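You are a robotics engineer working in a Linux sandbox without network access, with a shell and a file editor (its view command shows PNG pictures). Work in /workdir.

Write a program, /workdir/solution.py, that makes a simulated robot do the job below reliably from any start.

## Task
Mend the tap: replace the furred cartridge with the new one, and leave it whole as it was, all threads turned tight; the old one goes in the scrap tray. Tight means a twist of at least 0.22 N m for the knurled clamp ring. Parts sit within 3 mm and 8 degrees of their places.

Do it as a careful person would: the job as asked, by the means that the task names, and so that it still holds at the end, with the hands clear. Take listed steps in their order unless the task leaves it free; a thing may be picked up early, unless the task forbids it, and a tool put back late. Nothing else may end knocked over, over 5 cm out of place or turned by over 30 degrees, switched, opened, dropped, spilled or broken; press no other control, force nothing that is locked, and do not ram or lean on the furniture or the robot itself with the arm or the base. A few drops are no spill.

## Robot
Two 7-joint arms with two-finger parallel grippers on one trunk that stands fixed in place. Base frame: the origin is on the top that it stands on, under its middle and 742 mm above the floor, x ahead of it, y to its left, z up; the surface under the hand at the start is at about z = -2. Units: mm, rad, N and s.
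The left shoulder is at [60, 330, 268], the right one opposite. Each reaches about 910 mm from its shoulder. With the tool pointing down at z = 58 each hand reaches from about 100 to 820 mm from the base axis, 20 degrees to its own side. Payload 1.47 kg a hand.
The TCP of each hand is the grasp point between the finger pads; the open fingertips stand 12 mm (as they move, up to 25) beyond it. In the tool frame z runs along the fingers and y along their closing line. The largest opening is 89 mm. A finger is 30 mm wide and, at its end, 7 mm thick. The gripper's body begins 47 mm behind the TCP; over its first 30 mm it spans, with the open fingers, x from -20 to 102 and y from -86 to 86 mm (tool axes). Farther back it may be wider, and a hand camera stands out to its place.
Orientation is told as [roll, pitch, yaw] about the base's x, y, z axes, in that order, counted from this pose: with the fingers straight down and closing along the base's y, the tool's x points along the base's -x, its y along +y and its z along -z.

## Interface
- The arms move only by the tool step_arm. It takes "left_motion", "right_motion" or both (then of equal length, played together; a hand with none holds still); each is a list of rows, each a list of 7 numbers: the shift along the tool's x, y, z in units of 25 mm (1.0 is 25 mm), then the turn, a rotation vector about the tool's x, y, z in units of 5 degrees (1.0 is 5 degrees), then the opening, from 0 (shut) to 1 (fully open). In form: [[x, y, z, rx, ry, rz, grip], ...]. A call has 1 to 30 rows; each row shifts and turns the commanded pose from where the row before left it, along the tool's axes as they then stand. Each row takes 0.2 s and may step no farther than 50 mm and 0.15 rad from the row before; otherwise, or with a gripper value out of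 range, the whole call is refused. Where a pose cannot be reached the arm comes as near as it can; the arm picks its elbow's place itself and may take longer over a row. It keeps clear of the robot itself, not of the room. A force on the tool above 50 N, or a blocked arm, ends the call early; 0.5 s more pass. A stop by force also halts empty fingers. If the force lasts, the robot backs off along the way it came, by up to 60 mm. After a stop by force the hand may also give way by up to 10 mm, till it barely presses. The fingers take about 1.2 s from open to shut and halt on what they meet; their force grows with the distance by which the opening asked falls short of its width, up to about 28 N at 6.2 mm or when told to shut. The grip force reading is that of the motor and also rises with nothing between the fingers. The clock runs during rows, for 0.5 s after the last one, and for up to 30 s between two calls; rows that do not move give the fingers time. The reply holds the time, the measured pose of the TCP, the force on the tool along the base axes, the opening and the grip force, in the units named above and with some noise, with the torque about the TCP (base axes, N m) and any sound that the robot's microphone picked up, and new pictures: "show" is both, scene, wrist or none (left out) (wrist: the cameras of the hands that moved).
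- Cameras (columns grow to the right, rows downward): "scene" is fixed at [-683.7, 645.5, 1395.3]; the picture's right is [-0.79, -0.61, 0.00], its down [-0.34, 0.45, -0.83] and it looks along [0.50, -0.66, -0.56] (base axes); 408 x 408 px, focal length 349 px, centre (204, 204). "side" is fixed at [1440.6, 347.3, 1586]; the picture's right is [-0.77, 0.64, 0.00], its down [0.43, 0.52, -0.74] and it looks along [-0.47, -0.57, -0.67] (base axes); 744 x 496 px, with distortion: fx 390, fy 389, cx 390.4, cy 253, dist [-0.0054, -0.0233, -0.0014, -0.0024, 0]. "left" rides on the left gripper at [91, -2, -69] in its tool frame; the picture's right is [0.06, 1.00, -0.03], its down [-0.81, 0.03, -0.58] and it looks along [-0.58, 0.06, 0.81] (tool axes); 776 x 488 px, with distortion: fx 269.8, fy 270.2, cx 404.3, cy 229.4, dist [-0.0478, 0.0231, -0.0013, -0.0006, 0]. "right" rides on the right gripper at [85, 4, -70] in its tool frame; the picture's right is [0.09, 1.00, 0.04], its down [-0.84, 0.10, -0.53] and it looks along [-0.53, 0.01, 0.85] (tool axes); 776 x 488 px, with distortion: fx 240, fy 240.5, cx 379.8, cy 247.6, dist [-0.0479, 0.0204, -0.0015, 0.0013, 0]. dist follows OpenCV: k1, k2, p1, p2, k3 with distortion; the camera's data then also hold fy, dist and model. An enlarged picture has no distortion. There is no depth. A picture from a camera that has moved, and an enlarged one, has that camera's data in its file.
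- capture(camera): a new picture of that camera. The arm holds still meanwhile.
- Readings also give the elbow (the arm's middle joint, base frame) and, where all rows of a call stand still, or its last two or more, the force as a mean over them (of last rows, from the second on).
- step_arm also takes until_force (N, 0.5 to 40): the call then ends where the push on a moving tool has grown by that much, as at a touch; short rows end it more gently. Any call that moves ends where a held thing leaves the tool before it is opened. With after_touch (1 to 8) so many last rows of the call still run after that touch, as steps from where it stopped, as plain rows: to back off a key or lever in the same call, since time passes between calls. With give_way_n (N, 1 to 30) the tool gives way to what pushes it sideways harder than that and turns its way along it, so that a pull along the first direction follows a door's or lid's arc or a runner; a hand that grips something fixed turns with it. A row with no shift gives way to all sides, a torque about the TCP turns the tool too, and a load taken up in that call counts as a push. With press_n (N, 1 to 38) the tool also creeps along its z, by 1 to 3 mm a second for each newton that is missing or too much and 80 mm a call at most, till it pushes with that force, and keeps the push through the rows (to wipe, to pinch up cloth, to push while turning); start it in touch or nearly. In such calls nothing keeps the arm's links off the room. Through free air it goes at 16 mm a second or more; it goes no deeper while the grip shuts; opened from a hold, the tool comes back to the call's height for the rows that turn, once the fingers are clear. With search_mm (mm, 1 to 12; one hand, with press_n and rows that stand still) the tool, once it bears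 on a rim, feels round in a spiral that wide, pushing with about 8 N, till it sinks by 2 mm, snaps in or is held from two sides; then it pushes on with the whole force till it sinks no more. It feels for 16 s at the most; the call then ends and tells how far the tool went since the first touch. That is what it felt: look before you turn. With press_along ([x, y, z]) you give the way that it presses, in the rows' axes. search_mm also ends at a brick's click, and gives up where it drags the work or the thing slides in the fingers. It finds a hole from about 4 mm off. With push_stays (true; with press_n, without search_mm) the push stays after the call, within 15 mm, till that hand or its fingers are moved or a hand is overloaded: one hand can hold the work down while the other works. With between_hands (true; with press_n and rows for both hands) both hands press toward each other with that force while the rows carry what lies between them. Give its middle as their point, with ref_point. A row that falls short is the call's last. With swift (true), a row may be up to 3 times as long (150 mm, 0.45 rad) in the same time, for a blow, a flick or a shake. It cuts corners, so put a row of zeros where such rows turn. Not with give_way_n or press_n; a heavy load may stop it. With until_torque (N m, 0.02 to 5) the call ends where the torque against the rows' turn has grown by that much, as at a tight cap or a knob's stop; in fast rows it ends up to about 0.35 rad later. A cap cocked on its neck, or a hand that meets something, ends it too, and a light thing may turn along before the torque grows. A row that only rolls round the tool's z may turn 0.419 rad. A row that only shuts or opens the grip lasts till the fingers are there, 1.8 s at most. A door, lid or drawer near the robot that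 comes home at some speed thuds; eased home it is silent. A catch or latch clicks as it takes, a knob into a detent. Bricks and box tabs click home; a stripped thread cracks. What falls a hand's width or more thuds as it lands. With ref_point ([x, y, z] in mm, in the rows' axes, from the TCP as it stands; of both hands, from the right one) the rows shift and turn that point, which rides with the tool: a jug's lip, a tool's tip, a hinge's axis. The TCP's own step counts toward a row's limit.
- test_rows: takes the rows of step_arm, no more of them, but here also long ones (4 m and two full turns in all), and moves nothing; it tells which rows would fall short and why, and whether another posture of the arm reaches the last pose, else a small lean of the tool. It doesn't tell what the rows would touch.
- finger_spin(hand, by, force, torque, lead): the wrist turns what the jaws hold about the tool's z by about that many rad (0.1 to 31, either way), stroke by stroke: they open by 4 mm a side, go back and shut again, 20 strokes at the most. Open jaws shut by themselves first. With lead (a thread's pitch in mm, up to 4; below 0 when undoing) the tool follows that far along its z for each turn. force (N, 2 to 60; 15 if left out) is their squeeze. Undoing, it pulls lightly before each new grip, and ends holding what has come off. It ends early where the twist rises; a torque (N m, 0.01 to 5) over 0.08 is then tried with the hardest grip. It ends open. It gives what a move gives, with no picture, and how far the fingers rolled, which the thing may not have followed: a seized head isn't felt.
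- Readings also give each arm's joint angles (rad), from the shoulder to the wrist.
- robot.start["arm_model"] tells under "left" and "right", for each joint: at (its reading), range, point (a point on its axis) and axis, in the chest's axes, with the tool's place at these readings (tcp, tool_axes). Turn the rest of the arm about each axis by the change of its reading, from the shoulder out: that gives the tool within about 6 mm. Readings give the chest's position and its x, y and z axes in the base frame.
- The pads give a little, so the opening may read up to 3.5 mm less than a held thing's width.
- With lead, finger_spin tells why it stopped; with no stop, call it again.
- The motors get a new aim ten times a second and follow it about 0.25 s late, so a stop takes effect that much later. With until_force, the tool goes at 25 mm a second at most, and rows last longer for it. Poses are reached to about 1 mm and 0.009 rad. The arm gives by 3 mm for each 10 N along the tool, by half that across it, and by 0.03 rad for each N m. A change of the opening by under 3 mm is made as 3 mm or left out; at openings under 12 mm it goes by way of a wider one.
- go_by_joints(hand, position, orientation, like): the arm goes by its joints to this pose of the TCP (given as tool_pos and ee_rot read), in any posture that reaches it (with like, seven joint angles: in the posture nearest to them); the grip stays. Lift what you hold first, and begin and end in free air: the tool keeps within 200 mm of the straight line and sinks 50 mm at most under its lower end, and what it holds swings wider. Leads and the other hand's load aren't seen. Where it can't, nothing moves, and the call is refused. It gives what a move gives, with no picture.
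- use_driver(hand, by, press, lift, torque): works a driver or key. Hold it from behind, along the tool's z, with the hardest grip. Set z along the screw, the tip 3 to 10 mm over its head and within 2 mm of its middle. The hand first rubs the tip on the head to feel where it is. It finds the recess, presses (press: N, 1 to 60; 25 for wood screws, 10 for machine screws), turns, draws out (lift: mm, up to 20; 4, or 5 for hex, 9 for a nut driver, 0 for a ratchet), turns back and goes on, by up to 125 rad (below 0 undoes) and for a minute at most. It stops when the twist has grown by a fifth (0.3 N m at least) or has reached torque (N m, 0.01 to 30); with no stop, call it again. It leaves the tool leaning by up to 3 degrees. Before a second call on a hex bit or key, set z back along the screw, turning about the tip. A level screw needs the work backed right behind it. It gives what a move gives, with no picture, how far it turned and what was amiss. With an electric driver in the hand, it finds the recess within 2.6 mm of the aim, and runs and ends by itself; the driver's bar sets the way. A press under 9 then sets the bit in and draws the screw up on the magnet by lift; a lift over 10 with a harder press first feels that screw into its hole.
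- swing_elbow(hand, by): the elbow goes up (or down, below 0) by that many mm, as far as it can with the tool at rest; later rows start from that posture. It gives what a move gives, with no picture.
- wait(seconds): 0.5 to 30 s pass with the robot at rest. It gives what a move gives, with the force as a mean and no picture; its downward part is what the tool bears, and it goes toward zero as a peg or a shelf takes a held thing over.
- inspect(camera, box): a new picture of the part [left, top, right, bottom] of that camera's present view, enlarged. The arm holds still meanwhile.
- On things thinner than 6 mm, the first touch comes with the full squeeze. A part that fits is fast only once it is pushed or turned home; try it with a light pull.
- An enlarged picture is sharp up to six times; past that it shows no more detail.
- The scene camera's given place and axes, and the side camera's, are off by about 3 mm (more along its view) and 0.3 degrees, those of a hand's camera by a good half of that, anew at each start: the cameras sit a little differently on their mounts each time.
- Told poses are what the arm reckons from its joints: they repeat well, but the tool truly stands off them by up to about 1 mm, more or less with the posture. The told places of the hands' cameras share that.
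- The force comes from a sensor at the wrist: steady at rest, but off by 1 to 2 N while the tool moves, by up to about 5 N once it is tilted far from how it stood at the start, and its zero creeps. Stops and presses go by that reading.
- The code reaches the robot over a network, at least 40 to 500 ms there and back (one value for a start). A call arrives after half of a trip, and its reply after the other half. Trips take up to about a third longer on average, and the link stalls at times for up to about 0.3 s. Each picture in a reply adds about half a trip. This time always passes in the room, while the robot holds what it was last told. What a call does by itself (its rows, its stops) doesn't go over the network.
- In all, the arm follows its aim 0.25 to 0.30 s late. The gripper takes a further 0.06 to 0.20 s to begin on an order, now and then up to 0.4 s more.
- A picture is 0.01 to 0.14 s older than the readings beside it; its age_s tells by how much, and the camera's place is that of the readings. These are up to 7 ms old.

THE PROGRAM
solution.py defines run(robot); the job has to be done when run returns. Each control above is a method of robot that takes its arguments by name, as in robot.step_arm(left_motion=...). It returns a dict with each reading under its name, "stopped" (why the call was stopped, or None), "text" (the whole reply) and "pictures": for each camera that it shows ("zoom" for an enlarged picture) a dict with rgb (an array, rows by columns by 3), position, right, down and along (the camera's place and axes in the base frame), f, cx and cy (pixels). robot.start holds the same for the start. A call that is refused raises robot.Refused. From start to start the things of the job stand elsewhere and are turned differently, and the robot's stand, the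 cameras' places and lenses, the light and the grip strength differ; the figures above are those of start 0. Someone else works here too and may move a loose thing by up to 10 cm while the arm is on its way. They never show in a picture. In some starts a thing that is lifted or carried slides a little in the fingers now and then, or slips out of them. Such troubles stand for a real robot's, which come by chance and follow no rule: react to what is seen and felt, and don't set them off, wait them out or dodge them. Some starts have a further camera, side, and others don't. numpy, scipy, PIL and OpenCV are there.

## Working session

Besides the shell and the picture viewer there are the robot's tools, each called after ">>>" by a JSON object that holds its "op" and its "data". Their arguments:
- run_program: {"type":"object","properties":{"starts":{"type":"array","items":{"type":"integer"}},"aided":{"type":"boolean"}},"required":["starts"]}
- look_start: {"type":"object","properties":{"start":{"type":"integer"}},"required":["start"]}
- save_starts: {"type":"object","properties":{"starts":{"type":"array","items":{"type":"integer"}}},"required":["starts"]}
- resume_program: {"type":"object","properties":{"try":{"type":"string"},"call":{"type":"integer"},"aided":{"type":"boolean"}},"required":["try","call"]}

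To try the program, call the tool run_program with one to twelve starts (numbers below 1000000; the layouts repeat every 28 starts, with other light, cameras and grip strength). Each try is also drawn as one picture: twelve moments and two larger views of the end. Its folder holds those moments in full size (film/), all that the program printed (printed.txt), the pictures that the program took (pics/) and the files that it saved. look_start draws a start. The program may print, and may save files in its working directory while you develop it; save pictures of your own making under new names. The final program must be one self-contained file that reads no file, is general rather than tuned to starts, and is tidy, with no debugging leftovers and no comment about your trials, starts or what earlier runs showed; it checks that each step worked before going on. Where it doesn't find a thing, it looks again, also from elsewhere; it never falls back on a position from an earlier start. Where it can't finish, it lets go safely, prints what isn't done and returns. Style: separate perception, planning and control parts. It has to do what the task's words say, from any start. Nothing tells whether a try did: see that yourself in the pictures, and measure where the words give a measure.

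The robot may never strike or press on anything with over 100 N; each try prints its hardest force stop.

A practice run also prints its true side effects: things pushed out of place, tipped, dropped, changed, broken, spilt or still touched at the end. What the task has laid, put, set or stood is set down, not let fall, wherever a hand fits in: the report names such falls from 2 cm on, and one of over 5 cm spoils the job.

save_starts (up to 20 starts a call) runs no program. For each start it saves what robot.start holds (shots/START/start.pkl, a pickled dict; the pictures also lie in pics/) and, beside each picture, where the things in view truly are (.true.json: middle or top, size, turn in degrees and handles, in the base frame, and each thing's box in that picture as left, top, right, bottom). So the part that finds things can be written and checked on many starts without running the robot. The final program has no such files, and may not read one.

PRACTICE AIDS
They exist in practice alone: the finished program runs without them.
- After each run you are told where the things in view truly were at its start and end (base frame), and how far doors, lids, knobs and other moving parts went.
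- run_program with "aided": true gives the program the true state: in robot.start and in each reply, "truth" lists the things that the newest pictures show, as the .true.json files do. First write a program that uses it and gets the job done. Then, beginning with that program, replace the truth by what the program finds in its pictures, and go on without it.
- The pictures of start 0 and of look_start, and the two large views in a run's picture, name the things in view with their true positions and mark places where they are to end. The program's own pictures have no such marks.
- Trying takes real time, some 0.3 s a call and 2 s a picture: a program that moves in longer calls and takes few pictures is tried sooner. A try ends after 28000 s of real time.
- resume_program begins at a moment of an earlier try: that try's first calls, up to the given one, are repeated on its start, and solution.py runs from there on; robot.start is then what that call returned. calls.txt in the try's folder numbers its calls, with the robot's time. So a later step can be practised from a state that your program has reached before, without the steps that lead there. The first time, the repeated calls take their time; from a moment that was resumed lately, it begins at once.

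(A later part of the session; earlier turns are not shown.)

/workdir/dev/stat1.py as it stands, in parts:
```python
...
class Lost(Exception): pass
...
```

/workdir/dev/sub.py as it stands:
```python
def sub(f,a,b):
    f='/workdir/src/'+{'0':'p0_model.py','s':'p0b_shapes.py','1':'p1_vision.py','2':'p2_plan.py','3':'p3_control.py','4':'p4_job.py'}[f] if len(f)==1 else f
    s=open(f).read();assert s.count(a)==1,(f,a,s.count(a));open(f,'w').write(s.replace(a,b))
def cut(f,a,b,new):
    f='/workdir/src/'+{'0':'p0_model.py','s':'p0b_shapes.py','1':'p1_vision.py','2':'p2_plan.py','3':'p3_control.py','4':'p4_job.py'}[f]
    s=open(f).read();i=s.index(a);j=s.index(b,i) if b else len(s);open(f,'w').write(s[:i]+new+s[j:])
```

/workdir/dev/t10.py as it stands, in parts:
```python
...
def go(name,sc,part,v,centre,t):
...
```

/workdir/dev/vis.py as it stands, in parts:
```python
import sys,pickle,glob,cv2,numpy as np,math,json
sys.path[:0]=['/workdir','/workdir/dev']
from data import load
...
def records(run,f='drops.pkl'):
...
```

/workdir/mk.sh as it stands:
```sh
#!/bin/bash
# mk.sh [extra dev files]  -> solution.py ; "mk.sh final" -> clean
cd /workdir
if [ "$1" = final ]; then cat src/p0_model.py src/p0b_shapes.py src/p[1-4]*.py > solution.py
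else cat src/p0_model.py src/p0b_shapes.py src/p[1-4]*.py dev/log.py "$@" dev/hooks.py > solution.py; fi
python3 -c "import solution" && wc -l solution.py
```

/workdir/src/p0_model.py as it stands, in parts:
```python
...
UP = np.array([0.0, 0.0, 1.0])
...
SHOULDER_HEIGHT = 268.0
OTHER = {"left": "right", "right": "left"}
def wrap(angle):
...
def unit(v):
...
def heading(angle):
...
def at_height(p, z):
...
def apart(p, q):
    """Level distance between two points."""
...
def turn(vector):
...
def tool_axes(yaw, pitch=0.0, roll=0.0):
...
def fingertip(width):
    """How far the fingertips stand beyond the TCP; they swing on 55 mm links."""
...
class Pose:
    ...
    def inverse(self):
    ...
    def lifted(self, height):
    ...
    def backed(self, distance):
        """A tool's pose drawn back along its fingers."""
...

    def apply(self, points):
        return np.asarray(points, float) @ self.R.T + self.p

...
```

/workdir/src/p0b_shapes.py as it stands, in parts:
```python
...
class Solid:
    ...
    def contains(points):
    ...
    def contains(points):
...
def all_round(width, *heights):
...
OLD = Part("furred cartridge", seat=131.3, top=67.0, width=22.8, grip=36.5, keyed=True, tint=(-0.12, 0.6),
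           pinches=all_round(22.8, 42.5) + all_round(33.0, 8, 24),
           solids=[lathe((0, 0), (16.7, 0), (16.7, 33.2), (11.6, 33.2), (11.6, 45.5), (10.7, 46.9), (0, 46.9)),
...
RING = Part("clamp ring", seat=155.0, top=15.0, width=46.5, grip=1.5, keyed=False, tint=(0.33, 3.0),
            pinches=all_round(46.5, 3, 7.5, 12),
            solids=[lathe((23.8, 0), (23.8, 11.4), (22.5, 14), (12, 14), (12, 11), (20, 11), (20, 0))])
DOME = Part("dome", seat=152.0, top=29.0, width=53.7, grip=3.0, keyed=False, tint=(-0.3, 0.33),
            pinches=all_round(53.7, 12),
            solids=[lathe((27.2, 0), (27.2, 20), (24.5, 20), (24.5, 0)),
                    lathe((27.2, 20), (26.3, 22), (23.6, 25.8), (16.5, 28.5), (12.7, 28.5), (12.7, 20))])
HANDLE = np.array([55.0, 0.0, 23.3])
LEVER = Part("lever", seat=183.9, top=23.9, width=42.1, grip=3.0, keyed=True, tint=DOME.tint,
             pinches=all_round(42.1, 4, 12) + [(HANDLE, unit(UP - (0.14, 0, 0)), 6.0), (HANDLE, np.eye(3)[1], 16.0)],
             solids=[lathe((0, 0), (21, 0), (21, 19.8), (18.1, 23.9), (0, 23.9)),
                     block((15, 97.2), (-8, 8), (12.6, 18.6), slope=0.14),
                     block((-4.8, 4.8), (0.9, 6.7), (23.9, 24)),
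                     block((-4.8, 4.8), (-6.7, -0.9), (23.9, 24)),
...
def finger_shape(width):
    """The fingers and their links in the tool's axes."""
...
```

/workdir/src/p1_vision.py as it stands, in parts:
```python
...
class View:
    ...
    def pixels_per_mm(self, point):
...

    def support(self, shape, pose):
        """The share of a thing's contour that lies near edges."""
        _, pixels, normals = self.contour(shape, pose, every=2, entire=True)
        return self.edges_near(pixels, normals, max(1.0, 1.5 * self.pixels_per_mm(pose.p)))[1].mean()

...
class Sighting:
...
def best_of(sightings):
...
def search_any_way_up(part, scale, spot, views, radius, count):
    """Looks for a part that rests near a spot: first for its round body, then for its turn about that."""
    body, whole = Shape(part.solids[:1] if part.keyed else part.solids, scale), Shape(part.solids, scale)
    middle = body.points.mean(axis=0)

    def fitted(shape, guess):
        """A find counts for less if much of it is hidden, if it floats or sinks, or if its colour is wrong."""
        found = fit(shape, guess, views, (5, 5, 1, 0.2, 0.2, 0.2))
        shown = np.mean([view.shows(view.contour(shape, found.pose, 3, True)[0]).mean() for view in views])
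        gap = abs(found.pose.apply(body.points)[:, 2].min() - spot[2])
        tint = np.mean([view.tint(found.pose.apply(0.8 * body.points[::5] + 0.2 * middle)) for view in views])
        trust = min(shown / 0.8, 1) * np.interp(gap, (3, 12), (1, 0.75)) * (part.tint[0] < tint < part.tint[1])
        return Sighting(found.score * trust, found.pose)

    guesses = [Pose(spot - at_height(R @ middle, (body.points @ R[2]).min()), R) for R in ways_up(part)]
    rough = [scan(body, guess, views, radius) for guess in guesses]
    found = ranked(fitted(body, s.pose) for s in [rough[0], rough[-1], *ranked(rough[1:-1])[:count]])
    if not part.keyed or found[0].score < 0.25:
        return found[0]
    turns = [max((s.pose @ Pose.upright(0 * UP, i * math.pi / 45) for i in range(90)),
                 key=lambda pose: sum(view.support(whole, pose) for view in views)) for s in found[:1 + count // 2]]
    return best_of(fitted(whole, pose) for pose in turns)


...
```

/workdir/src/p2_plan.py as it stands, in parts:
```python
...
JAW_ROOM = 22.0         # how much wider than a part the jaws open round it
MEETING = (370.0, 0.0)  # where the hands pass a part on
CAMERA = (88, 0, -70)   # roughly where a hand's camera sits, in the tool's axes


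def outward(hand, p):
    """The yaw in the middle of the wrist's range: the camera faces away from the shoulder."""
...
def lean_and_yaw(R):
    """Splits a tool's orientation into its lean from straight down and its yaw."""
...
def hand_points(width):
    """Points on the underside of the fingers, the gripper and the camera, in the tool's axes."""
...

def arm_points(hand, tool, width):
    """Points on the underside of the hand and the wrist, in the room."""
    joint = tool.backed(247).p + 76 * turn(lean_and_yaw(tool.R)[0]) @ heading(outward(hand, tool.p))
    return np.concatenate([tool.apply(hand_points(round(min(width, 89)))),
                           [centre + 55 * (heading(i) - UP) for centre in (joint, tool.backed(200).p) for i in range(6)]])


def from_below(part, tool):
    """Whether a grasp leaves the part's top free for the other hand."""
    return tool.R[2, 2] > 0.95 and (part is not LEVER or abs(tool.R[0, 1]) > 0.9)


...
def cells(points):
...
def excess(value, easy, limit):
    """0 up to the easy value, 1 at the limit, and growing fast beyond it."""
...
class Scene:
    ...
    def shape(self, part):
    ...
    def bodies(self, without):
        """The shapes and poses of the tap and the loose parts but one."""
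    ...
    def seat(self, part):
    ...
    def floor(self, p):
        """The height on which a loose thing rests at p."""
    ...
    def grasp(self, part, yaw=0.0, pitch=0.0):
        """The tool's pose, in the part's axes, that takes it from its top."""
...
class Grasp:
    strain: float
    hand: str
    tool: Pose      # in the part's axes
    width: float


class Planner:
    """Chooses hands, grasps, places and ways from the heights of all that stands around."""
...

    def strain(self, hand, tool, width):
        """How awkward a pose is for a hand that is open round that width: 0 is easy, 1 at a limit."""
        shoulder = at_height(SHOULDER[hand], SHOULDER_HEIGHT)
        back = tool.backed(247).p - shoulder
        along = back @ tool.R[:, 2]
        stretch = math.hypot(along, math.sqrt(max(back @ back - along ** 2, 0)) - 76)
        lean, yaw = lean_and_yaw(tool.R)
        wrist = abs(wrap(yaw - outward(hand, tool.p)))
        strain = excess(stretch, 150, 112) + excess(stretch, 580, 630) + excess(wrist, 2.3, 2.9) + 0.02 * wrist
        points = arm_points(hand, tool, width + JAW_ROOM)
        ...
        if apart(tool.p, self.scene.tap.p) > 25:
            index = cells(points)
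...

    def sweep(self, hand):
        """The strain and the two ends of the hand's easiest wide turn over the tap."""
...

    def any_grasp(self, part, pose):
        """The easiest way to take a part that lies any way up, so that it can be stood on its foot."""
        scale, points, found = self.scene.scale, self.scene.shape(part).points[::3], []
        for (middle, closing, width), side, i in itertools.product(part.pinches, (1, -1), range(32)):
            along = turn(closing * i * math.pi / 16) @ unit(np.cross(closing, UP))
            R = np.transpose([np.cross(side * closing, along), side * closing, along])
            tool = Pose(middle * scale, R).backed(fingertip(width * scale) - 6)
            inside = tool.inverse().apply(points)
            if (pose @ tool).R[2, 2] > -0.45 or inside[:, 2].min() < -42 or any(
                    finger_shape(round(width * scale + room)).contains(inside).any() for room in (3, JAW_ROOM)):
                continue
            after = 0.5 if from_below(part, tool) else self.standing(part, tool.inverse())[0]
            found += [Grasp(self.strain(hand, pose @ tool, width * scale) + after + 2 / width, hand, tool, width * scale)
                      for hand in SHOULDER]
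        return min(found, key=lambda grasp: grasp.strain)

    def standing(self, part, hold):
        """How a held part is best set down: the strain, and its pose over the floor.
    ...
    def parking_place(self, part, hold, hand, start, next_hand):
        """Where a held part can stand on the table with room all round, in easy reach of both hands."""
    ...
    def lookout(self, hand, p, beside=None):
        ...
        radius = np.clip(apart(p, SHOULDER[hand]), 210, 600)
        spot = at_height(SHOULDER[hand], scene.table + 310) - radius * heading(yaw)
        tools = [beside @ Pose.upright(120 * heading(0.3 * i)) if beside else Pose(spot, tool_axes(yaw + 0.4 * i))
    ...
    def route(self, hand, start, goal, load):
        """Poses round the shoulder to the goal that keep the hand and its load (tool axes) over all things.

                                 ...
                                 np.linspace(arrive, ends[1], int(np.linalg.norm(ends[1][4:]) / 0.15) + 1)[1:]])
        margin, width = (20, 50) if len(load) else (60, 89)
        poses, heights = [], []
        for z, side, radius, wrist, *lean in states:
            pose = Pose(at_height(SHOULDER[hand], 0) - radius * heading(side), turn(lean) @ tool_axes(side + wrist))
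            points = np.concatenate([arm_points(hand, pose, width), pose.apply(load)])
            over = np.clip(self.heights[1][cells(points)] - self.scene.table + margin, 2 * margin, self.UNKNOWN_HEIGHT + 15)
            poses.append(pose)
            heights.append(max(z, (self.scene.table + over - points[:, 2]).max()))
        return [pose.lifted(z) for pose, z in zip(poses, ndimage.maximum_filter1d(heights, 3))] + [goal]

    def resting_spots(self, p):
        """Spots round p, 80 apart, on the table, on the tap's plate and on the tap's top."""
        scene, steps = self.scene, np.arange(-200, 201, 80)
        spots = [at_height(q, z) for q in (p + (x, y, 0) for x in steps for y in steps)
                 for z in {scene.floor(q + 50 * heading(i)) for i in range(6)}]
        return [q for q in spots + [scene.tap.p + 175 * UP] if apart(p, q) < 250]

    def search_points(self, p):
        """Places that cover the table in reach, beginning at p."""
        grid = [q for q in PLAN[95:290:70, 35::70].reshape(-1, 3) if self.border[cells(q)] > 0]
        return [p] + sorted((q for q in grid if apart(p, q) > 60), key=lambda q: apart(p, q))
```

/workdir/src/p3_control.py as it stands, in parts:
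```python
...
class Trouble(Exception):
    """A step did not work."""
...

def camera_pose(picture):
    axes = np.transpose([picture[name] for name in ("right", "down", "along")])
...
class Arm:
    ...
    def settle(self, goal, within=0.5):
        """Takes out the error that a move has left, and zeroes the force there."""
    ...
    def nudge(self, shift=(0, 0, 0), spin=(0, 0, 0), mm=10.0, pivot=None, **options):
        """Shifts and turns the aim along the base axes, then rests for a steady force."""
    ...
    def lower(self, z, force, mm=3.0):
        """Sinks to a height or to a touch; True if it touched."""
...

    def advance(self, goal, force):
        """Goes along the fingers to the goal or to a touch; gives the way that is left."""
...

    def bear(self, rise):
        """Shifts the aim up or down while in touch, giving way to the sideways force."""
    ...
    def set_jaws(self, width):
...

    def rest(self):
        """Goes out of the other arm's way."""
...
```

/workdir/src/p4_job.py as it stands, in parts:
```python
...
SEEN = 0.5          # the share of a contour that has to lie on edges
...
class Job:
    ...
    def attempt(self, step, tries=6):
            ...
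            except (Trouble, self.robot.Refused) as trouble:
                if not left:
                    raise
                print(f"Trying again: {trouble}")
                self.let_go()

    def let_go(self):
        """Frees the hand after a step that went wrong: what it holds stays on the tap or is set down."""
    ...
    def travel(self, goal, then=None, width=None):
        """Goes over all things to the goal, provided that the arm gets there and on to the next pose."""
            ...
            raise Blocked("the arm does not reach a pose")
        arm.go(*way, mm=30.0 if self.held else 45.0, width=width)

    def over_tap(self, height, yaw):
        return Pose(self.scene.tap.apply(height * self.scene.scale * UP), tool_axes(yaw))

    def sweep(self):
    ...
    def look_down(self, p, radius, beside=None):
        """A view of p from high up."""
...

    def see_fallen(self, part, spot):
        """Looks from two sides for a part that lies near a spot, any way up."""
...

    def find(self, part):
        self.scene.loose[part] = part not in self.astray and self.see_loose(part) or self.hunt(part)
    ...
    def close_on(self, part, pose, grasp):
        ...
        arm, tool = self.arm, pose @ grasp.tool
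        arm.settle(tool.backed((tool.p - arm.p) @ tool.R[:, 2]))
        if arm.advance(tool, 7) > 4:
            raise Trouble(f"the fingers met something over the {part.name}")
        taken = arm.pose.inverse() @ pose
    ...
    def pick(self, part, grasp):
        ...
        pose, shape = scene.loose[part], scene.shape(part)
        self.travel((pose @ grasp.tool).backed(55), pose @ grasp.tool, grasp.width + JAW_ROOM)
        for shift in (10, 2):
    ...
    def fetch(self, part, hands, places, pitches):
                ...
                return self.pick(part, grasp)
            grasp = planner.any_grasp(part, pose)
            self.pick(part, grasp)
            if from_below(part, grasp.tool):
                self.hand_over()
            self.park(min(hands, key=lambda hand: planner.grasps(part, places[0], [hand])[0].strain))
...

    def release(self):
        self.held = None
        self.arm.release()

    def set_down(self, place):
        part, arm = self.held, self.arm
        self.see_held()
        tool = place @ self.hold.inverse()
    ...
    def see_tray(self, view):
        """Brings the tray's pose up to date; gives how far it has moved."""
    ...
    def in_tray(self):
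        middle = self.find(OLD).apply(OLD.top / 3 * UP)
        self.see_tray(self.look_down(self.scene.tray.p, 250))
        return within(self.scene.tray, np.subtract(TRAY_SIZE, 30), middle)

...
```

View /workdir/m.png

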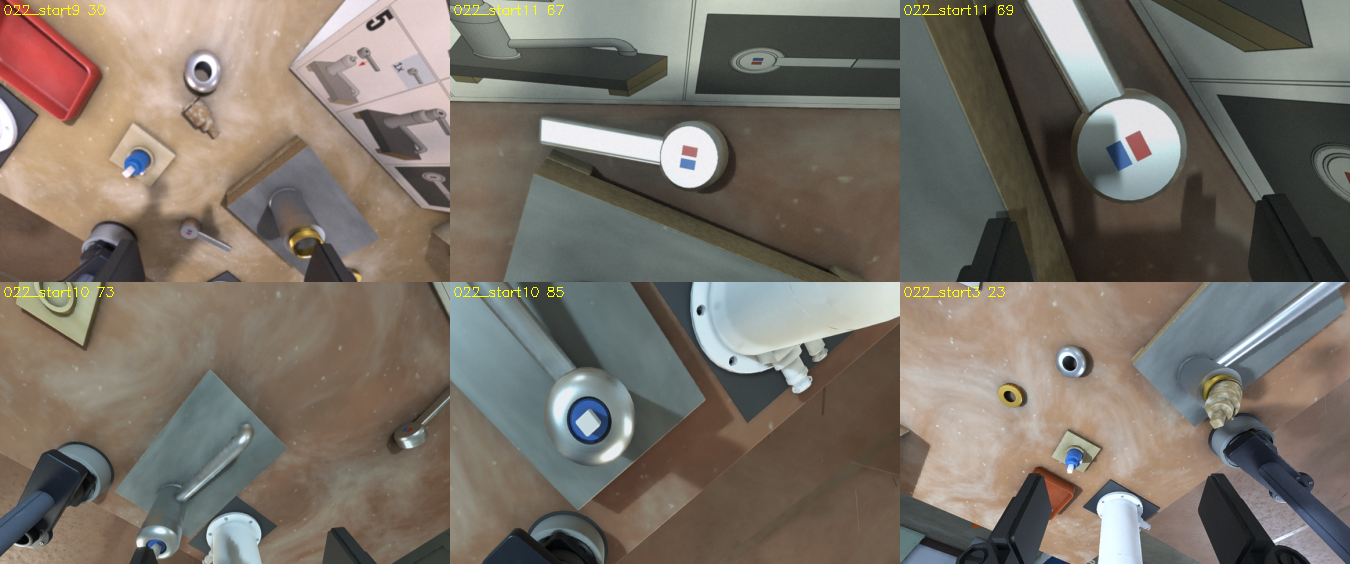

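```bash
cd /workdir && cat > /tmp/e.py <<'E'
import sys;sys.path.insert(0,'/workdir/dev')
from sub import *
sub('0','''    def apply(self, points):''','''    def raised(self, distance):
        """A tool's pose drawn upward as far as that can be without moving along its closing line."""
        return Pose(self.p + distance * unit(UP - self.R[2, 1] * self.R[:, 1]), self.R)

    def apply(self, points):''')
sub('s','pinches=all_round(22.8, 42.5) + all_round(33.0, 8, 24),','pinches=all_round(22.8, 42.5, 50) + all_round(33.0, 8, 24) + [(33.3 * UP, UP, 66.6)],')
sub('s','pinches=all_round(46.5, 3, 7.5, 12),','pinches=all_round(46.5, 3, 7.5, 12),')
sub('s','''HANDLE = np.array([55.0, 0.0, 23.3])
''','''HANDLE = [(np.array([x, 0, 15.6 + 0.14 * x]), unit(np.array(closing)), width)
          for x in (50, 80) for closing, width in (((-0.14, 0, 1), 6.0), ((0, 1, 0), 16.0))]
''')
sub('s','[(HANDLE, unit(UP - (0.14, 0, 0)), 6.0), (HANDLE, np.eye(3)[1], 16.0)]','HANDLE')
sub('1','''    return best_of(fitted(whole, pose) for pose in turns)
''','''    fits = [fitted(whole, pose) for pose in turns]
    return best_of(Sighting(min(s.score, 0.1 + np.mean([view.support(body, s.pose, 0.35) for view in views])), s.pose)
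                   for s in fits)
''')
sub('1','''    def support(self, shape, pose):
        """The share of a thing's contour that lies near edges."""''','''    def support(self, shape, pose, mm=1.5):
        """The share of a thing's contour that lies about that near to edges."""''')
sub('1','max(1.0, 1.5 * self.pixels_per_mm(pose.p))','max(1.0, mm * self.pixels_per_mm(pose.p))')
cut('2','def arm_points(','def from_below','''def wrist_points(hand, tool):
    """Points on the underside of the wrist, in the room."""
    joint = tool.backed(247).p + 76 * turn(lean_and_yaw(tool.R)[0]) @ heading(outward(hand, tool.p))
    return np.concatenate([centre + ROUND_WRIST for centre in (joint, tool.backed(247).p, tool.backed(170).p)])


''')
sub('2','''CAMERA = (88, 0, -70)   # roughly where a hand's camera sits, in the tool's axes
''','''CAMERA = (88, 0, -70)   # roughly where a hand's camera sits, in the tool's axes
ROUND_WRIST = np.array([50 * (heading(i) * (i > 0) - UP) for i in range(7)])
FORBIDDEN = 20.0        # the strain of a pose in which the wrist would meet something
''')
sub('2','''    tool: Pose      # in the part's axes
    width: float
''','''    tool: Pose      # in the part's axes
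    width: float
    room: float = JAW_ROOM
''')
cut('2','    def strain(self','    def sweep(','''    def strain(self, hand, tool, width, room=JAW_ROOM):
        """How awkward a pose is for a hand that is open round that width: 0 is easy, 1 at a limit."""
        back = tool.backed(247).p - at_height(SHOULDER[hand], SHOULDER_HEIGHT)
        along = back @ tool.R[:, 2]
        stretch = math.hypot(along, math.sqrt(max(back @ back - along ** 2, 0)) - 76)
        lean, yaw = lean_and_yaw(tool.R)
        twist = abs(wrap(yaw - outward(hand, tool.p)))
        strain = excess(stretch, 150, 112) + excess(stretch, 580, 630) + excess(twist, 2.3, 2.9) + 0.02 * twist
        wrist = wrist_points(hand, tool)
        points = np.concatenate([tool.apply(hand_points(round(min(width + room, 89)))), wrist[wrist[:, 2] < 220]])
        for centre, radius in ((SHOULDER[hand], 60), (SHOULDER[OTHER[hand]], 120), (0, 35)):
            gap = np.linalg.norm(points[:, :2] - centre, axis=1).min() - radius
            strain += excess(gap - 40 * excess(np.linalg.norm(lean), 0.3, 1.0), 35, 0)
        if apart(tool.p, self.scene.tap.p) > 25:
            index = cells(points)
            strain += sum(weight * np.clip((heights[index] + 2 - points[:, 2]).max() / 4, 0, None) ** 0.2
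                          for weight, heights in zip((2.5, 0.3, 0.07), self.heights))
        strain += FORBIDDEN * np.any(wrist[:, 2] < self.heights[1][cells(wrist)] - 20)
        strain += 2 * sum(other == hand and apart(pose.p, tool.p) < 40 and np.trace(pose.R.T @ tool.R) > 2.9
                          for other, pose in self.scene.refused)
        return strain + np.linalg.norm(lean) / 2

''')
cut('2','    def any_grasp(','    def standing(','''    def any_grasp(self, part, pose):
        """The easiest way to take a part that lies any way up, so that it can be stood on its foot."""
        scale, points, found = self.scene.scale, self.scene.shape(part).points[::3], []
        for (middle, closing, width), side, i in itertools.product(part.pinches, (1, -1), range(32)):
            along = turn(closing * i * math.pi / 16) @ unit(np.cross(closing, (0, 1e-3, 1)))
            R = np.transpose([np.cross(side * closing, along), side * closing, along])
            tool, width = Pose(middle * scale, R).backed(fingertip(width * scale) - 6), width * scale
            inside = tool.inverse().apply(points)
            if (pose @ tool).R[2, 2] > -0.45 or inside[:, 2].min() < -42 or any(
                    finger_shape(round(width + room)).contains(inside).any() for room in (3, 14)):
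                continue
            after = 2 / width + (0.5 if from_below(part, tool) else self.standing(part, tool.inverse())[0])
            found += [Grasp(self.strain(hand, pose @ tool, width, room) + after + 6 / room, hand, tool, width, room)
                      for hand in SHOULDER for room in (JAW_ROOM, 9)]
        return min(found, key=lambda grasp: grasp.strain)

''')
cut('2','        margin, width = (20, 50)','    def search_points','''        margin, width = (20, 50) if len(load) else (60, 89)

        def safe_height(pose, margin):
            points = np.concatenate([pose.apply(hand_points(width)), pose.apply(load), wrist_points(hand, pose)])
            ground = np.maximum(self.heights[1][cells(points)], self.scene.table + margin)
            return (np.minimum(ground + margin, self.scene.table + self.UNKNOWN_HEIGHT + 15) - points[:, 2]).max()

        poses = [Pose(at_height(SHOULDER[hand], 0) - radius * heading(side), turn(lean) @ tool_axes(side + twist))
                 for _, side, radius, twist, *lean in states]
        heights = ndimage.maximum_filter1d(np.maximum(states[:, 0], [safe_height(pose, margin) for pose in poses]), 3)
        over_goal = poses[-1].lifted(max(goal.p[2], safe_height(poses[-1], 12)))
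        return [pose.lifted(z) for pose, z in zip(poses, heights)] + [over_goal]

    def resting_spots(self, p):
        """Spots round p on the table and on the tap's plate."""
        steps = np.arange(-200, 201, 80)
        return [at_height(q, z) for q in (p + (x, y, 0) for x in steps for y in steps)
                if apart(p, q) < 270 and self.border[cells(q + 40 * unit(p - q))] > 0
                for z in {self.scene.floor(q + 50 * heading(i)) for i in range(6)}]

''')
sub('2','"""Poses round the shoulder to the goal that keep','"""Poses round the shoulder to over the goal that keep')
sub('2','key=lambda q: apart(p, q))','key=lambda q: apart(p, q)) + [p]')
sub('2','"""Places that cover the table in reach, beginning at p."""','"""Places that cover the table in reach, beginning and ending at p."""')
sub('3','''def camera_pose(''','''class Lost(Trouble):
    """A part is nowhere to be seen, or can't be got at."""


def camera_pose(''')
cut('3','    def advance(','    def bear(','''    def advance(self, way, force):
        """Goes that way or to a touch; gives how much of it is left."""
        goal = self.p + way
        self.nudge(way, mm=5.0, until_force=force)
        return (goal - self.p) @ unit(way)

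''')
cut('3','    def release(self):','    def rest(self)','''    def release(self):
        """Opens the jaws and draws the hand away."""
        self.set_jaws(self.width + JAW_ROOM)
        away = self.pose.backed if self.pose.R[2, 2] > -0.3 and self.p[2] > 300 else self.pose.raised
        self.go(away(50 * (self.p[2] < 420)), mm=20.0)

''')
sub('4','''                if not left:
                    raise
                print(f"Trying again: {trouble}")
                self.let_go()
''','''                if not left or isinstance(trouble, Lost):
                    raise
                print(f"Trying again: {trouble}")
                self.let_go()
                if isinstance(trouble, Blocked) and self.arm:
                    self.arm.rest()
''')
sub('4','tries=6','tries=8')
sub('4','''        arm.go(*way, mm=30.0 if self.held else 45.0, width=width)
''','''        arm.go(*way, mm=30.0 if self.held else 45.0, width=width)
        if arm.p[2] > goal.p[2] + 3 and arm.lower(goal.p[2], 5.0, mm=5.0):
            self.scene.refused.append((arm.hand, then or goal))
            raise Trouble("the hand met something on its way down")
''')
cut('4','    def see_fallen(','    def find(','''    def see_fallen(self, part, *spots):
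        """Looks from two places for a part that rests any way up near one of the spots, one over the other."""
        look = partial(self.look_down, spots[0] + 15 * UP, 115 if part is LEVER else 75)
        views = [look(), look(self.arm.pose)]
        for view in views:
            view.cover += self.scene.bodies(part)
        found = best_of(search_any_way_up(part, self.scene.scale, spot, views, 30, 8) for spot in spots)
        return found.pose if found.score > (SEEN if part in (DOME, LEVER) else 0.4) else None

    def hunt(self, part):
        """Searches for a part, outward from where it was last: on the table, on the plate and on the tap."""
        scene, planner, checked = self.scene, Planner(self.scene, part), list(self.vacant)
        for centre in planner.search_points(scene.loose[part].p):
            view = self.look_down(at_height(centre, scene.table), 220)
            view.cover += scene.bodies(part)
            hints = [(search_any_way_up(part, scene.scale, spot, [view], 45, 2), spot[2])
                     for spot in planner.resting_spots(centre)]
            hints.sort(key=lambda hint: -hint[0].score)
            piles = [[at_height(s.pose.apply(part.top / 3 * UP), z)] for s, z in hints[:6] if s.score > 0.45]
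            piles.insert(1, [scene.seat(part).p + z * UP for z in (20, 8, 32)])
            for spots in piles:
                if all(np.linalg.norm(spots[0] - other) > 20 for other in checked):
                    checked.append(spots[0])
                    if pose := self.see_fallen(part, *spots):
                        self.vacant.append(spots[0])
                        return pose
        raise Lost(f"the {part.name} was not found")

''')
sub('4','''                        self.vacant.append(spots[0])
''','')
sub('4','list(self.vacant)','[]')
sub('4','''        arm.settle(tool.backed((tool.p - arm.p) @ tool.R[:, 2]))
        if arm.advance(tool, 7) > 4:
''','''        way = unit(tool.p - (tool.backed if tool.p[2] > 300 else tool.raised)(1).p)
        arm.settle(Pose(tool.p - (tool.p - arm.p) @ way * way, tool.R))
        if arm.advance((tool.p - arm.p) @ way * way, 7) > 4:
            self.scene.refused.append((arm.hand, tool))
''')
sub('4','self.travel((pose @ grasp.tool).backed(55), pose @ grasp.tool, grasp.width + JAW_ROOM)','self.travel((pose @ grasp.tool).raised(55), pose @ grasp.tool, grasp.width + grasp.room)')
sub('4','''            grasp = planner.any_grasp(part, pose)
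''','''            grasp = planner.any_grasp(part, pose)
            if grasp.strain > FORBIDDEN:
                raise Lost(f"no hand gets at the {part.name}")
''')
sub('2','scene.table + 310) - radius','max(scene.table + 310, p[2] + 190)) - radius')
sub('4','''        self.see_tray(self.look_down(self.scene.tray.p, 250))
''','''        if apart(middle, self.scene.tray.p) < 180:
            self.see_tray(self.look_down(self.scene.tray.p, 250))
''')
E
python3 /tmp/e.py; ./mk.sh dev/drops.py; cat dev/t5.py; cat > dev/t12.py <<'E'
from vis import *
import time
for run,k,spot in(('022_start9',31,(362,70,-5)),('022_start11',None,None),('022_start16',42,(330,295,-5))):
    for d,sc,part,view in records(run,'states.pkl'):
        if d['spot'] and (k is None and part is LEVER or d['pic']==k):
            f=search_any_way_up(part,sc.scale,d['spot'][0],[view(d['pic']),view(d['pic']+1)],30,8);pl=Planner(sc,part);t=time.time()
            g=pl.any_grasp(part,f.pose);tool=f.pose@g.tool;t=time.time()-t
            p=pl.parking_place(part,g.tool.inverse(),g.hand,tool.p,g.hand)
            print(run,part.name,'%.2f %.1fs strain %.2f'%(f.score,t,g.strain),g.hand,'w%.0f'%g.width,g.room,'lean',np.degrees(lean_and_yaw(tool.R)[0]).round(),'place',p.p.round(),'tilt %.0f'%math.degrees(p.tilt),np.degrees(lean_and_yaw((p@g.tool).R)[0]).round(),'%.2f'%pl.strain(g.hand,(p@g.tool).lifted(8),g.width))
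E
OMP_NUM_THREADS=1 python3 dev/t12.py;  OMP_NUM_THREADS=1 python3 dev/t10.py 021 | grep lever | cut -c1-120
```

```text
1803 solution.py
exec(open('/workdir/dev/vis.py').read())
from lay import layout
import time
for n in range(28):
    T=dict(truth=layout(n));s=T['truth']['mixer tap']['size'][0]/250;tap=truepose(T,'tap',s);new=truepose(T,'new',s);Y=T['truth']['scrap tray top']
    top=(PLAN[...,0]>0)&(PLAN[...,0]<540)&(PLAN[...,1]>-520)&(PLAN[...,1]<700)
    sc=Scene(top,tap,s,Pose.upright(Y['top'],math.radians(Y['yaw'])),new.p,[OLD,RING,DOME,LEVER],{NEW:new},[])
    t=time.time();p=Planner(sc);t1=time.time()-t;h=p.fitter();sw=p.sweep(h)
    g=p.grasps(NEW,new,[h],[sc.seat(NEW)],[0])[0];g2=p.grasps(NEW,new,SHOULDER)[0]
    tr=min(p.strain(h,q@sc.grasp(OLD),23) for q in p.tray_places())
    out=[]
    for part in(LEVER,DOME,RING):
        sc.fitted.remove(part);p=Planner(sc);q=p.parking_place(part,sc.grasp(part).inverse(),h,tap.p,h);sc.loose[part]=q;out.append('(%d,%d)%.1f'%(*q.p[:2],p.strain(h,q@sc.grasp(part),part.width)))
    print(n,h,'sweep %.2f %.1f'%(sw[0],sw[2]-sw[1]),'lev %.2f'%p.grasps(LEVER,sc.seat(LEVER),[h],pitches=[0])[0].strain,'new %.2f (%s %.2f)'%(g.strain,g2.hand,g2.strain),'tray %.2f'%tr,*out,'%.2f %.1f'%(t1,time.time()-t))
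022_start9 furred cartridge 0.51 0.6s strain 1.39 right w24 22.0 lean [25.  8.  0.] place [ 215. -551.   -3.] tilt 9 [ 0. 59.  0.] 0.53
022_start11 lever 0.77 0.4s strain 6.91 right w45 22.0 lean [-4. -9.  0.] place [383. -68.  -8.] tilt 0 [ 16. -16.   0.] 0.20
022_start16 new cartridge 0.70 0.6s strain 1.61 left w23 22.0 lean [ 7. 11.  0.] place [425. 331.  -3.] tilt 5 [-68. -28.   0.] 0.67
10 lever 175 rank 0 0.77 false [('0.68', [273, -128, 29]), ('0.64', [294, -136, 19]), ('0.64', [269, -209, 29])] 11s
11 lever 175 rank 0 0.88 false [('0.76', [380, -184, 85]), ('0.70', [208, -37, 15]), ('0.69', [246, 28, 23])] 13s
16 lever 175 rank 0 0.79 false [('0.62', [192, -78, 23]), ('0.58', [204, -193, 82]), ('0.55', [192, -78, 23])] 11s
5 lever 0 rank 0 0.70 false [('0.65', [187, 450, 87]), ('0.64', [278, 19, 17]), ('0.58', [238, 391, 27])] 13s
9 lever 175 rank 0 0.72 false [('0.64', [382, -62, 79]), ('0.63', [400, -94, 17]), ('0.62', [211, 62, 14])] 15s
3 lever 72 rank 4 0.63 false [('0.71', [565, 25, 14]), ('0.70', [161, -78, 70]), ('0.65', [257, -85, 23])] 12s
```

```bash
cd /workdir && ls && wc -l src/* dev/* && cat mk.sh lg.sh
```

```text
dev
lg.sh
lst.py
m.png
mk.sh
mont.py
pics
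pics.py
pr.sh
runs
shots
solution.py
src
src_v1
start0
v
    98 src/p0_model.py
   165 src/p0b_shapes.py
   320 src/p1_vision.py
   313 src/p2_plan.py
   241 src/p3_control.py
   561 src/p4_job.py
    53 dev/D.pkl
    94 dev/base.py
    56 dev/bundle.py
     8 dev/corr.pkl
    13 dev/corr_b.pkl
     5 dev/data.py
    43 dev/dropdata.py
    16 dev/drops.py
    27 dev/e1.py
    21 dev/e10.py
     6 dev/e11.py
    22 dev/e2.py
    20 dev/e3.py
    22 dev/e4.py
    13 dev/e5.py
    19 dev/e6.py
    13 dev/e7.py
    24 dev/e8.py
    11 dev/e9.py
    54 dev/hooks.py
    13 dev/lay.py
    35 dev/log.py
    19 dev/shapes0.py
   150 dev/stat1.py
    52 dev/stat2.py
     6 dev/sub.py
    23 dev/t1.py
    13 dev/t10.py
    10 dev/t11.py
     9 dev/t12.py
    23 dev/t1b.py
    10 dev/t2.py
    17 dev/t3.py
    15 dev/t4.py
    14 dev/t5.py
    12 dev/t6.py
    24 dev/t7.py
    13 dev/t8.py
    13 dev/t9.py
    43 dev/vis.py
  2752 total
#!/bin/bash
# mk.sh [extra dev files]  -> solution.py ; "mk.sh final" -> clean
cd /workdir
if [ "$1" = final ]; then cat src/p0_model.py src/p0b_shapes.py src/p[1-4]*.py > solution.py
else cat src/p0_model.py src/p0b_shapes.py src/p[1-4]*.py dev/log.py "$@" dev/hooks.py > solution.py; fi
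python3 -c "import solution" && wc -l solution.py
#!/bin/bash
# lg.sh run from to
awk -v a=$2 -v b=$3 '/^[0-9]/{n=$1+0} n>=a&&n<=b' /workdir/runs/$1/log.txt | grep -v 'every row is in reach\|hint 0.[345]' | sed -E 's/^([0-9]+) [0-9.]+ ([lr]) /\1 \2 /; s/ T \[[^]]*\]//; s/, /,/g; s/stopped in row/stop/; s/the force on the tool changed by as much as was asked//; s/head pan,tilt: \[[^]]*\]//; s/; the commanded pose is now the measured one//' | cut -c1-${4:-170}
```

```bash
cd /workdir && cat src/p0_model.py src/p0b_shapes.py
```

```text
"""Mends the mixer tap: lever, dome and ring off, cartridges changed, and all put back.

The file has five parts: the shapes of the things, perception, planning, control and the job.
Lengths are in mm, angles in rad, forces in N and torques in N m.
"""
import contextlib
import itertools
import math
from dataclasses import dataclass, replace
from functools import cached_property, lru_cache, partial

import cv2
import numpy as np
from scipy import ndimage, optimize
from scipy.spatial.transform import Rotation

# ======================================================================================
# Geometry and the shapes of the things
# ======================================================================================

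UP = np.array([0.0, 0.0, 1.0])
TOOL_DOWN = np.diag([-1.0, 1.0, -1.0])
SHOULDER = {"left": np.array([60.0, 330.0]), "right": np.array([60.0, -330.0])}
SHOULDER_HEIGHT = 268.0
OTHER = {"left": "right", "right": "left"}


def wrap(angle):
    return (angle + math.pi) % (2 * math.pi) - math.pi


def unit(v):
    return v / np.maximum(np.linalg.norm(v, axis=-1, keepdims=True), 1e-9)


def heading(angle):
    return np.array([math.cos(angle), math.sin(angle), 0.0])


def at_height(p, z):
    return np.array([p[0], p[1], z], float)


def apart(p, q):
    """Level distance between two points."""
    return math.hypot(p[0] - q[0], p[1] - q[1])


def turn(vector):
    return Rotation.from_rotvec(vector).as_matrix()


def tool_axes(yaw, pitch=0.0, roll=0.0):
    return Rotation.from_euler("xyz", [roll, pitch, yaw]).as_matrix() @ TOOL_DOWN


def fingertip(width):
    """How far the fingertips stand beyond the TCP; they swing on 55 mm links."""
    return math.sqrt(55.0 ** 2 - (width / 2 - 9.0) ** 2) - 30.0


@dataclass
class Pose:
    p: np.ndarray
    R: np.ndarray

    @staticmethod
    def upright(p, yaw=0.0):
        return Pose(np.array(p, float), turn(yaw * UP))

    def __matmul__(self, other):
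        return Pose(self.p + self.R @ other.p, self.R @ other.R)

    def inverse(self):
        return Pose(-self.R.T @ self.p, self.R.T)

    def lifted(self, height):
        return Pose(self.p + height * UP, self.R)

    def backed(self, distance):
        """A tool's pose drawn back along its fingers."""
        return Pose(self.p - distance * self.R[:, 2], self.R)

    def raised(self, distance):
        """A tool's pose drawn upward as far as that can be without moving along its closing line."""
        return Pose(self.p + distance * unit(UP - self.R[2, 1] * self.R[:, 1]), self.R)

    def apply(self, points):
        return np.asarray(points, float) @ self.R.T + self.p

    @property
    def yaw(self):
        return math.atan2(self.R[1, 0] - self.R[0, 1], self.R[0, 0] + self.R[1, 1])

    @property
    def tilt(self):
        return math.acos(np.clip(self.R[2, 2], -1, 1))



@dataclass
class Solid:
    """Points along a solid's edges, and a test for points inside it.

    A row of edges holds the point, the edge's direction, the normals of the two faces that meet
    there, and 1 if they meet at a crease.
    """
    edges: np.ndarray
    contains: object

    def lifted(self, height):
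        return Solid(self.edges + height * np.eye(13)[2], lambda points: self.contains(points - height * UP))

    def rough(self):
        """The same solid as a mere bulk, whose edges are not looked for."""
        return Solid(self.edges * (np.arange(13) < 6), self.contains)


def lathe(*profile):
    """A solid of revolution about z, from its (radius, height) corners in anticlockwise order."""
    corners = np.array(profile, float)
    sides = np.roll(corners, -1, 0) - corners
    normals = unit(sides[:, ::-1] * (1, -1))
    step = 2 * math.pi / 48
    angles = np.arange(48) * step

    def around(r, z, offset=0.0):
        return np.c_[r * np.cos(angles + offset), r * np.sin(angles + offset), np.full(48, z)]

    rows = []
    for corner, side, normal, before in zip(corners, sides, normals, np.roll(normals, 1, 0)):
        if corner[0] > 0:
            rows.append(np.c_[around(*corner), around(1, 0, math.pi / 2), around(*normal), around(*before),
                              np.full(48, normal @ before < 0.8)])
        count = min(8, int(abs(side[1]) / 2.5))
        for t in (np.arange(count) + 0.5) / max(count, 1):
            if corner[0] + side[0] > 0:
                rows.append(np.c_[around(*(corner + t * side)), around(*unit(side)), around(*normal, step / 2),
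                                  around(*normal, -step / 2), np.zeros(48)])
    low = corners[:, 1].min() - 1
    section = np.zeros((int(4 * (corners[:, 1].max() - low)) + 5, int(4 * corners[:, 0].max()) + 5), np.uint8)
    cv2.fillPoly(section, [np.rint(4 * (corners - (0, low))).astype(np.int32)], 1)
    section = cv2.erode(section, np.ones((5, 5), np.uint8)) > 0

    def contains(points):
        r = np.minimum(4 * np.hypot(points[..., 0], points[..., 1]) + 0.5, section.shape[1] - 1)
        z = np.clip(4 * (points[..., 2] - low) + 0.5, 0, section.shape[0] - 1)
        return section[z.astype(int), r.astype(int)]

    return Solid(np.concatenate(rows), contains)


def block(x, y, z, slope=0.0):
    """A box between the given limits, rising along x by its slope."""
    low, high = np.array([x, y, z], float).T
    rows = []
    for a, b, c in ((0, 1, 2), (1, 2, 0), (2, 0, 1)):
        count = min(20, round((high[a] - low[a]) / 1.7))
        for side_b, side_c, i in itertools.product((-1, 1), (-1, 1), range(count)):
            axes = np.eye(3)[[a, b, c]] * [[1], [side_b], [side_c]]
            where = ((2 * i + 1) / count - 1) * 0.9 * axes[0] + axes[1] + axes[2]
            point = (high + low + where * (high - low)) / 2
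            rows.append([*(point + slope * point[0] * UP), *(axes[0] + slope * axes[0, 0] * UP), *axes[1:].flat, 1])

    def contains(points):
        level = points - slope * points[..., :1] * UP
        return np.all((level > low + 0.3) & (level < high - 0.3), axis=-1)

    return Solid(np.array(rows), contains)


class Shape:
    """Solids that form one thing, at a given scale."""

    RAY_STEPS = np.geomspace(1.0, 160.0, 32)[:, None, None]

    def __init__(self, solids, scale=1.0):
        self.solids, self.scale = solids, scale
        self.edges = np.concatenate([solid.edges for solid in solids])
        self.points = self.edges[:, :3] * scale

    def contains(self, points):
        return np.any([solid.contains(points / self.scale) for solid in self.solids], axis=0)

    def hides(self, pose, points, eye):
        """Which points the thing, in that pose, hides from the eye."""
        back = pose.inverse()
        points, eye = back.apply(points), back.apply(eye)
        return self.contains(points + self.RAY_STEPS * unit(eye - points)).any(axis=0)

    def contour(self, pose, eye, every=1):
        """Points and directions, in the thing's axes, of the creases and outlines that the eye sees."""
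        sight = pose.inverse().apply(eye) - self.points
        a, b = (np.einsum("ij,ij->i", sight, self.edges[:, i:i + 3]) > 0 for i in (6, 9))
        shown = np.flatnonzero((a != b) | (a & (self.edges[:, 12] > 0)))[::every]
        shown = shown[~self.hides(pose, pose.apply(self.points[shown]), eye)]
        return self.points[shown], self.edges[shown, 3:6]


@dataclass(eq=False)
class Part:
    """A part of the tap at its nominal size. Its origin is the middle of its foot."""
    name: str
    seat: float     # its foot over the table when it is fitted
    top: float      # its top over its foot
    width: float    # where the jaws take it
    grip: float     # the fingertips over its foot
    keyed: bool     # whether its turn about its axis matters
    tint: tuple     # the range of its colour, as log(green / blue)
    pinches: list   # where else the jaws can take it: middle, closing direction and width
    solids: list    # its round body comes first


def all_round(width, *heights):
    return [(z * UP, heading(i * math.pi / 8), width) for z in heights for i in range(8)]


OLD = Part("furred cartridge", seat=131.3, top=67.0, width=22.8, grip=36.5, keyed=True, tint=(-0.12, 0.6),
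           pinches=all_round(22.8, 42.5, 50) + all_round(33.0, 8, 24) + [(33.3 * UP, UP, 66.6)],
           solids=[lathe((0, 0), (16.7, 0), (16.7, 33.2), (11.6, 33.2), (11.6, 45.5), (10.7, 46.9), (0, 46.9)),
                   lathe((15, 2.3), (16.8, 2.3), (16.8, 5.4), (15, 5.4)),
                   block((-4.7, 4.7), (-4.7, 4.7), (46.9, 65.4)),
                   block((-2.7, 2.7), (-19.6, -15.3), (24.3, 33.4))])
NEW = replace(OLD, name="new cartridge", tint=(-3.0, -0.12))
RING = Part("clamp ring", seat=155.0, top=15.0, width=46.5, grip=1.5, keyed=False, tint=(0.33, 3.0),
            pinches=all_round(46.5, 3, 7.5, 12),
            solids=[lathe((23.8, 0), (23.8, 11.4), (22.5, 14), (12, 14), (12, 11), (20, 11), (20, 0))])
DOME = Part("dome", seat=152.0, top=29.0, width=53.7, grip=3.0, keyed=False, tint=(-0.3, 0.33),
            pinches=all_round(53.7, 12),
            solids=[lathe((27.2, 0), (27.2, 20), (24.5, 20), (24.5, 0)),
                    lathe((27.2, 20), (26.3, 22), (23.6, 25.8), (16.5, 28.5), (12.7, 28.5), (12.7, 20))])
HANDLE = [(np.array([x, 0, 15.6 + 0.14 * x]), unit(np.array(closing)), width)
          for x in (50, 80) for closing, width in (((-0.14, 0, 1), 6.0), ((0, 1, 0), 16.0))]
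LEVER = Part("lever", seat=183.9, top=23.9, width=42.1, grip=3.0, keyed=True, tint=DOME.tint,
             pinches=all_round(42.1, 4, 12) + HANDLE,
             solids=[lathe((0, 0), (21, 0), (21, 19.8), (18.1, 23.9), (0, 23.9)),
                     block((15, 97.2), (-8, 8), (12.6, 18.6), slope=0.14),
                     block((-4.8, 4.8), (0.9, 6.7), (23.9, 24)),
                     block((-4.8, 4.8), (-6.7, -0.9), (23.9, 24)),
                     block((-5.2, 5.2), (-5.2, 5.2), (-0.1, 0))])

PLATE_MIDDLE, PLATE_SIZE, PLATE_TOP = 67.3, (249.3, 163.0), 58.1
NECK_TOP = 164.1
TAP_BODY = [lathe((26.4, PLATE_TOP), (26.4, 150.6), (17, 150.6), (17, PLATE_TOP)),
            lathe((20.1, 150.6), (20.1, 162.4), (19.5, NECK_TOP), (17.9, NECK_TOP), (17, 150.6)),
            block((-57.4, 191.9), (-81.5, 81.5), (PLATE_TOP - 0.1, PLATE_TOP)),
            block((20, 175), (-11, 11), (85, 107), slope=0.1).rough()]
TRAY_SIZE, TRAY_RIM, TRAY_FLOOR = (154.0, 124.0), 35.0, 4.0
STAND_SEAT, STAND_TOP = 11.3, 19.0


def tap_shape(parts, scale, unsure=None):
    """The tap with these parts on it; the unsure one only hides what is behind it."""
    return Shape(TAP_BODY + [(solid.rough() if part is unsure else solid).lifted(part.seat)
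                             for part in parts for solid in part.solids], scale)


@lru_cache
def finger_shape(width):
    """The fingers and their links in the tool's axes."""
    tip = fingertip(width)
    return Shape([block((-16, 16), sorted((side * (width / 2 - 0.5), side * (width / 2 + thick))), (-60, tip - back))
                  for side in (1, -1) for thick, back in ((9, -1), (16, 18), (42, 45))])
```

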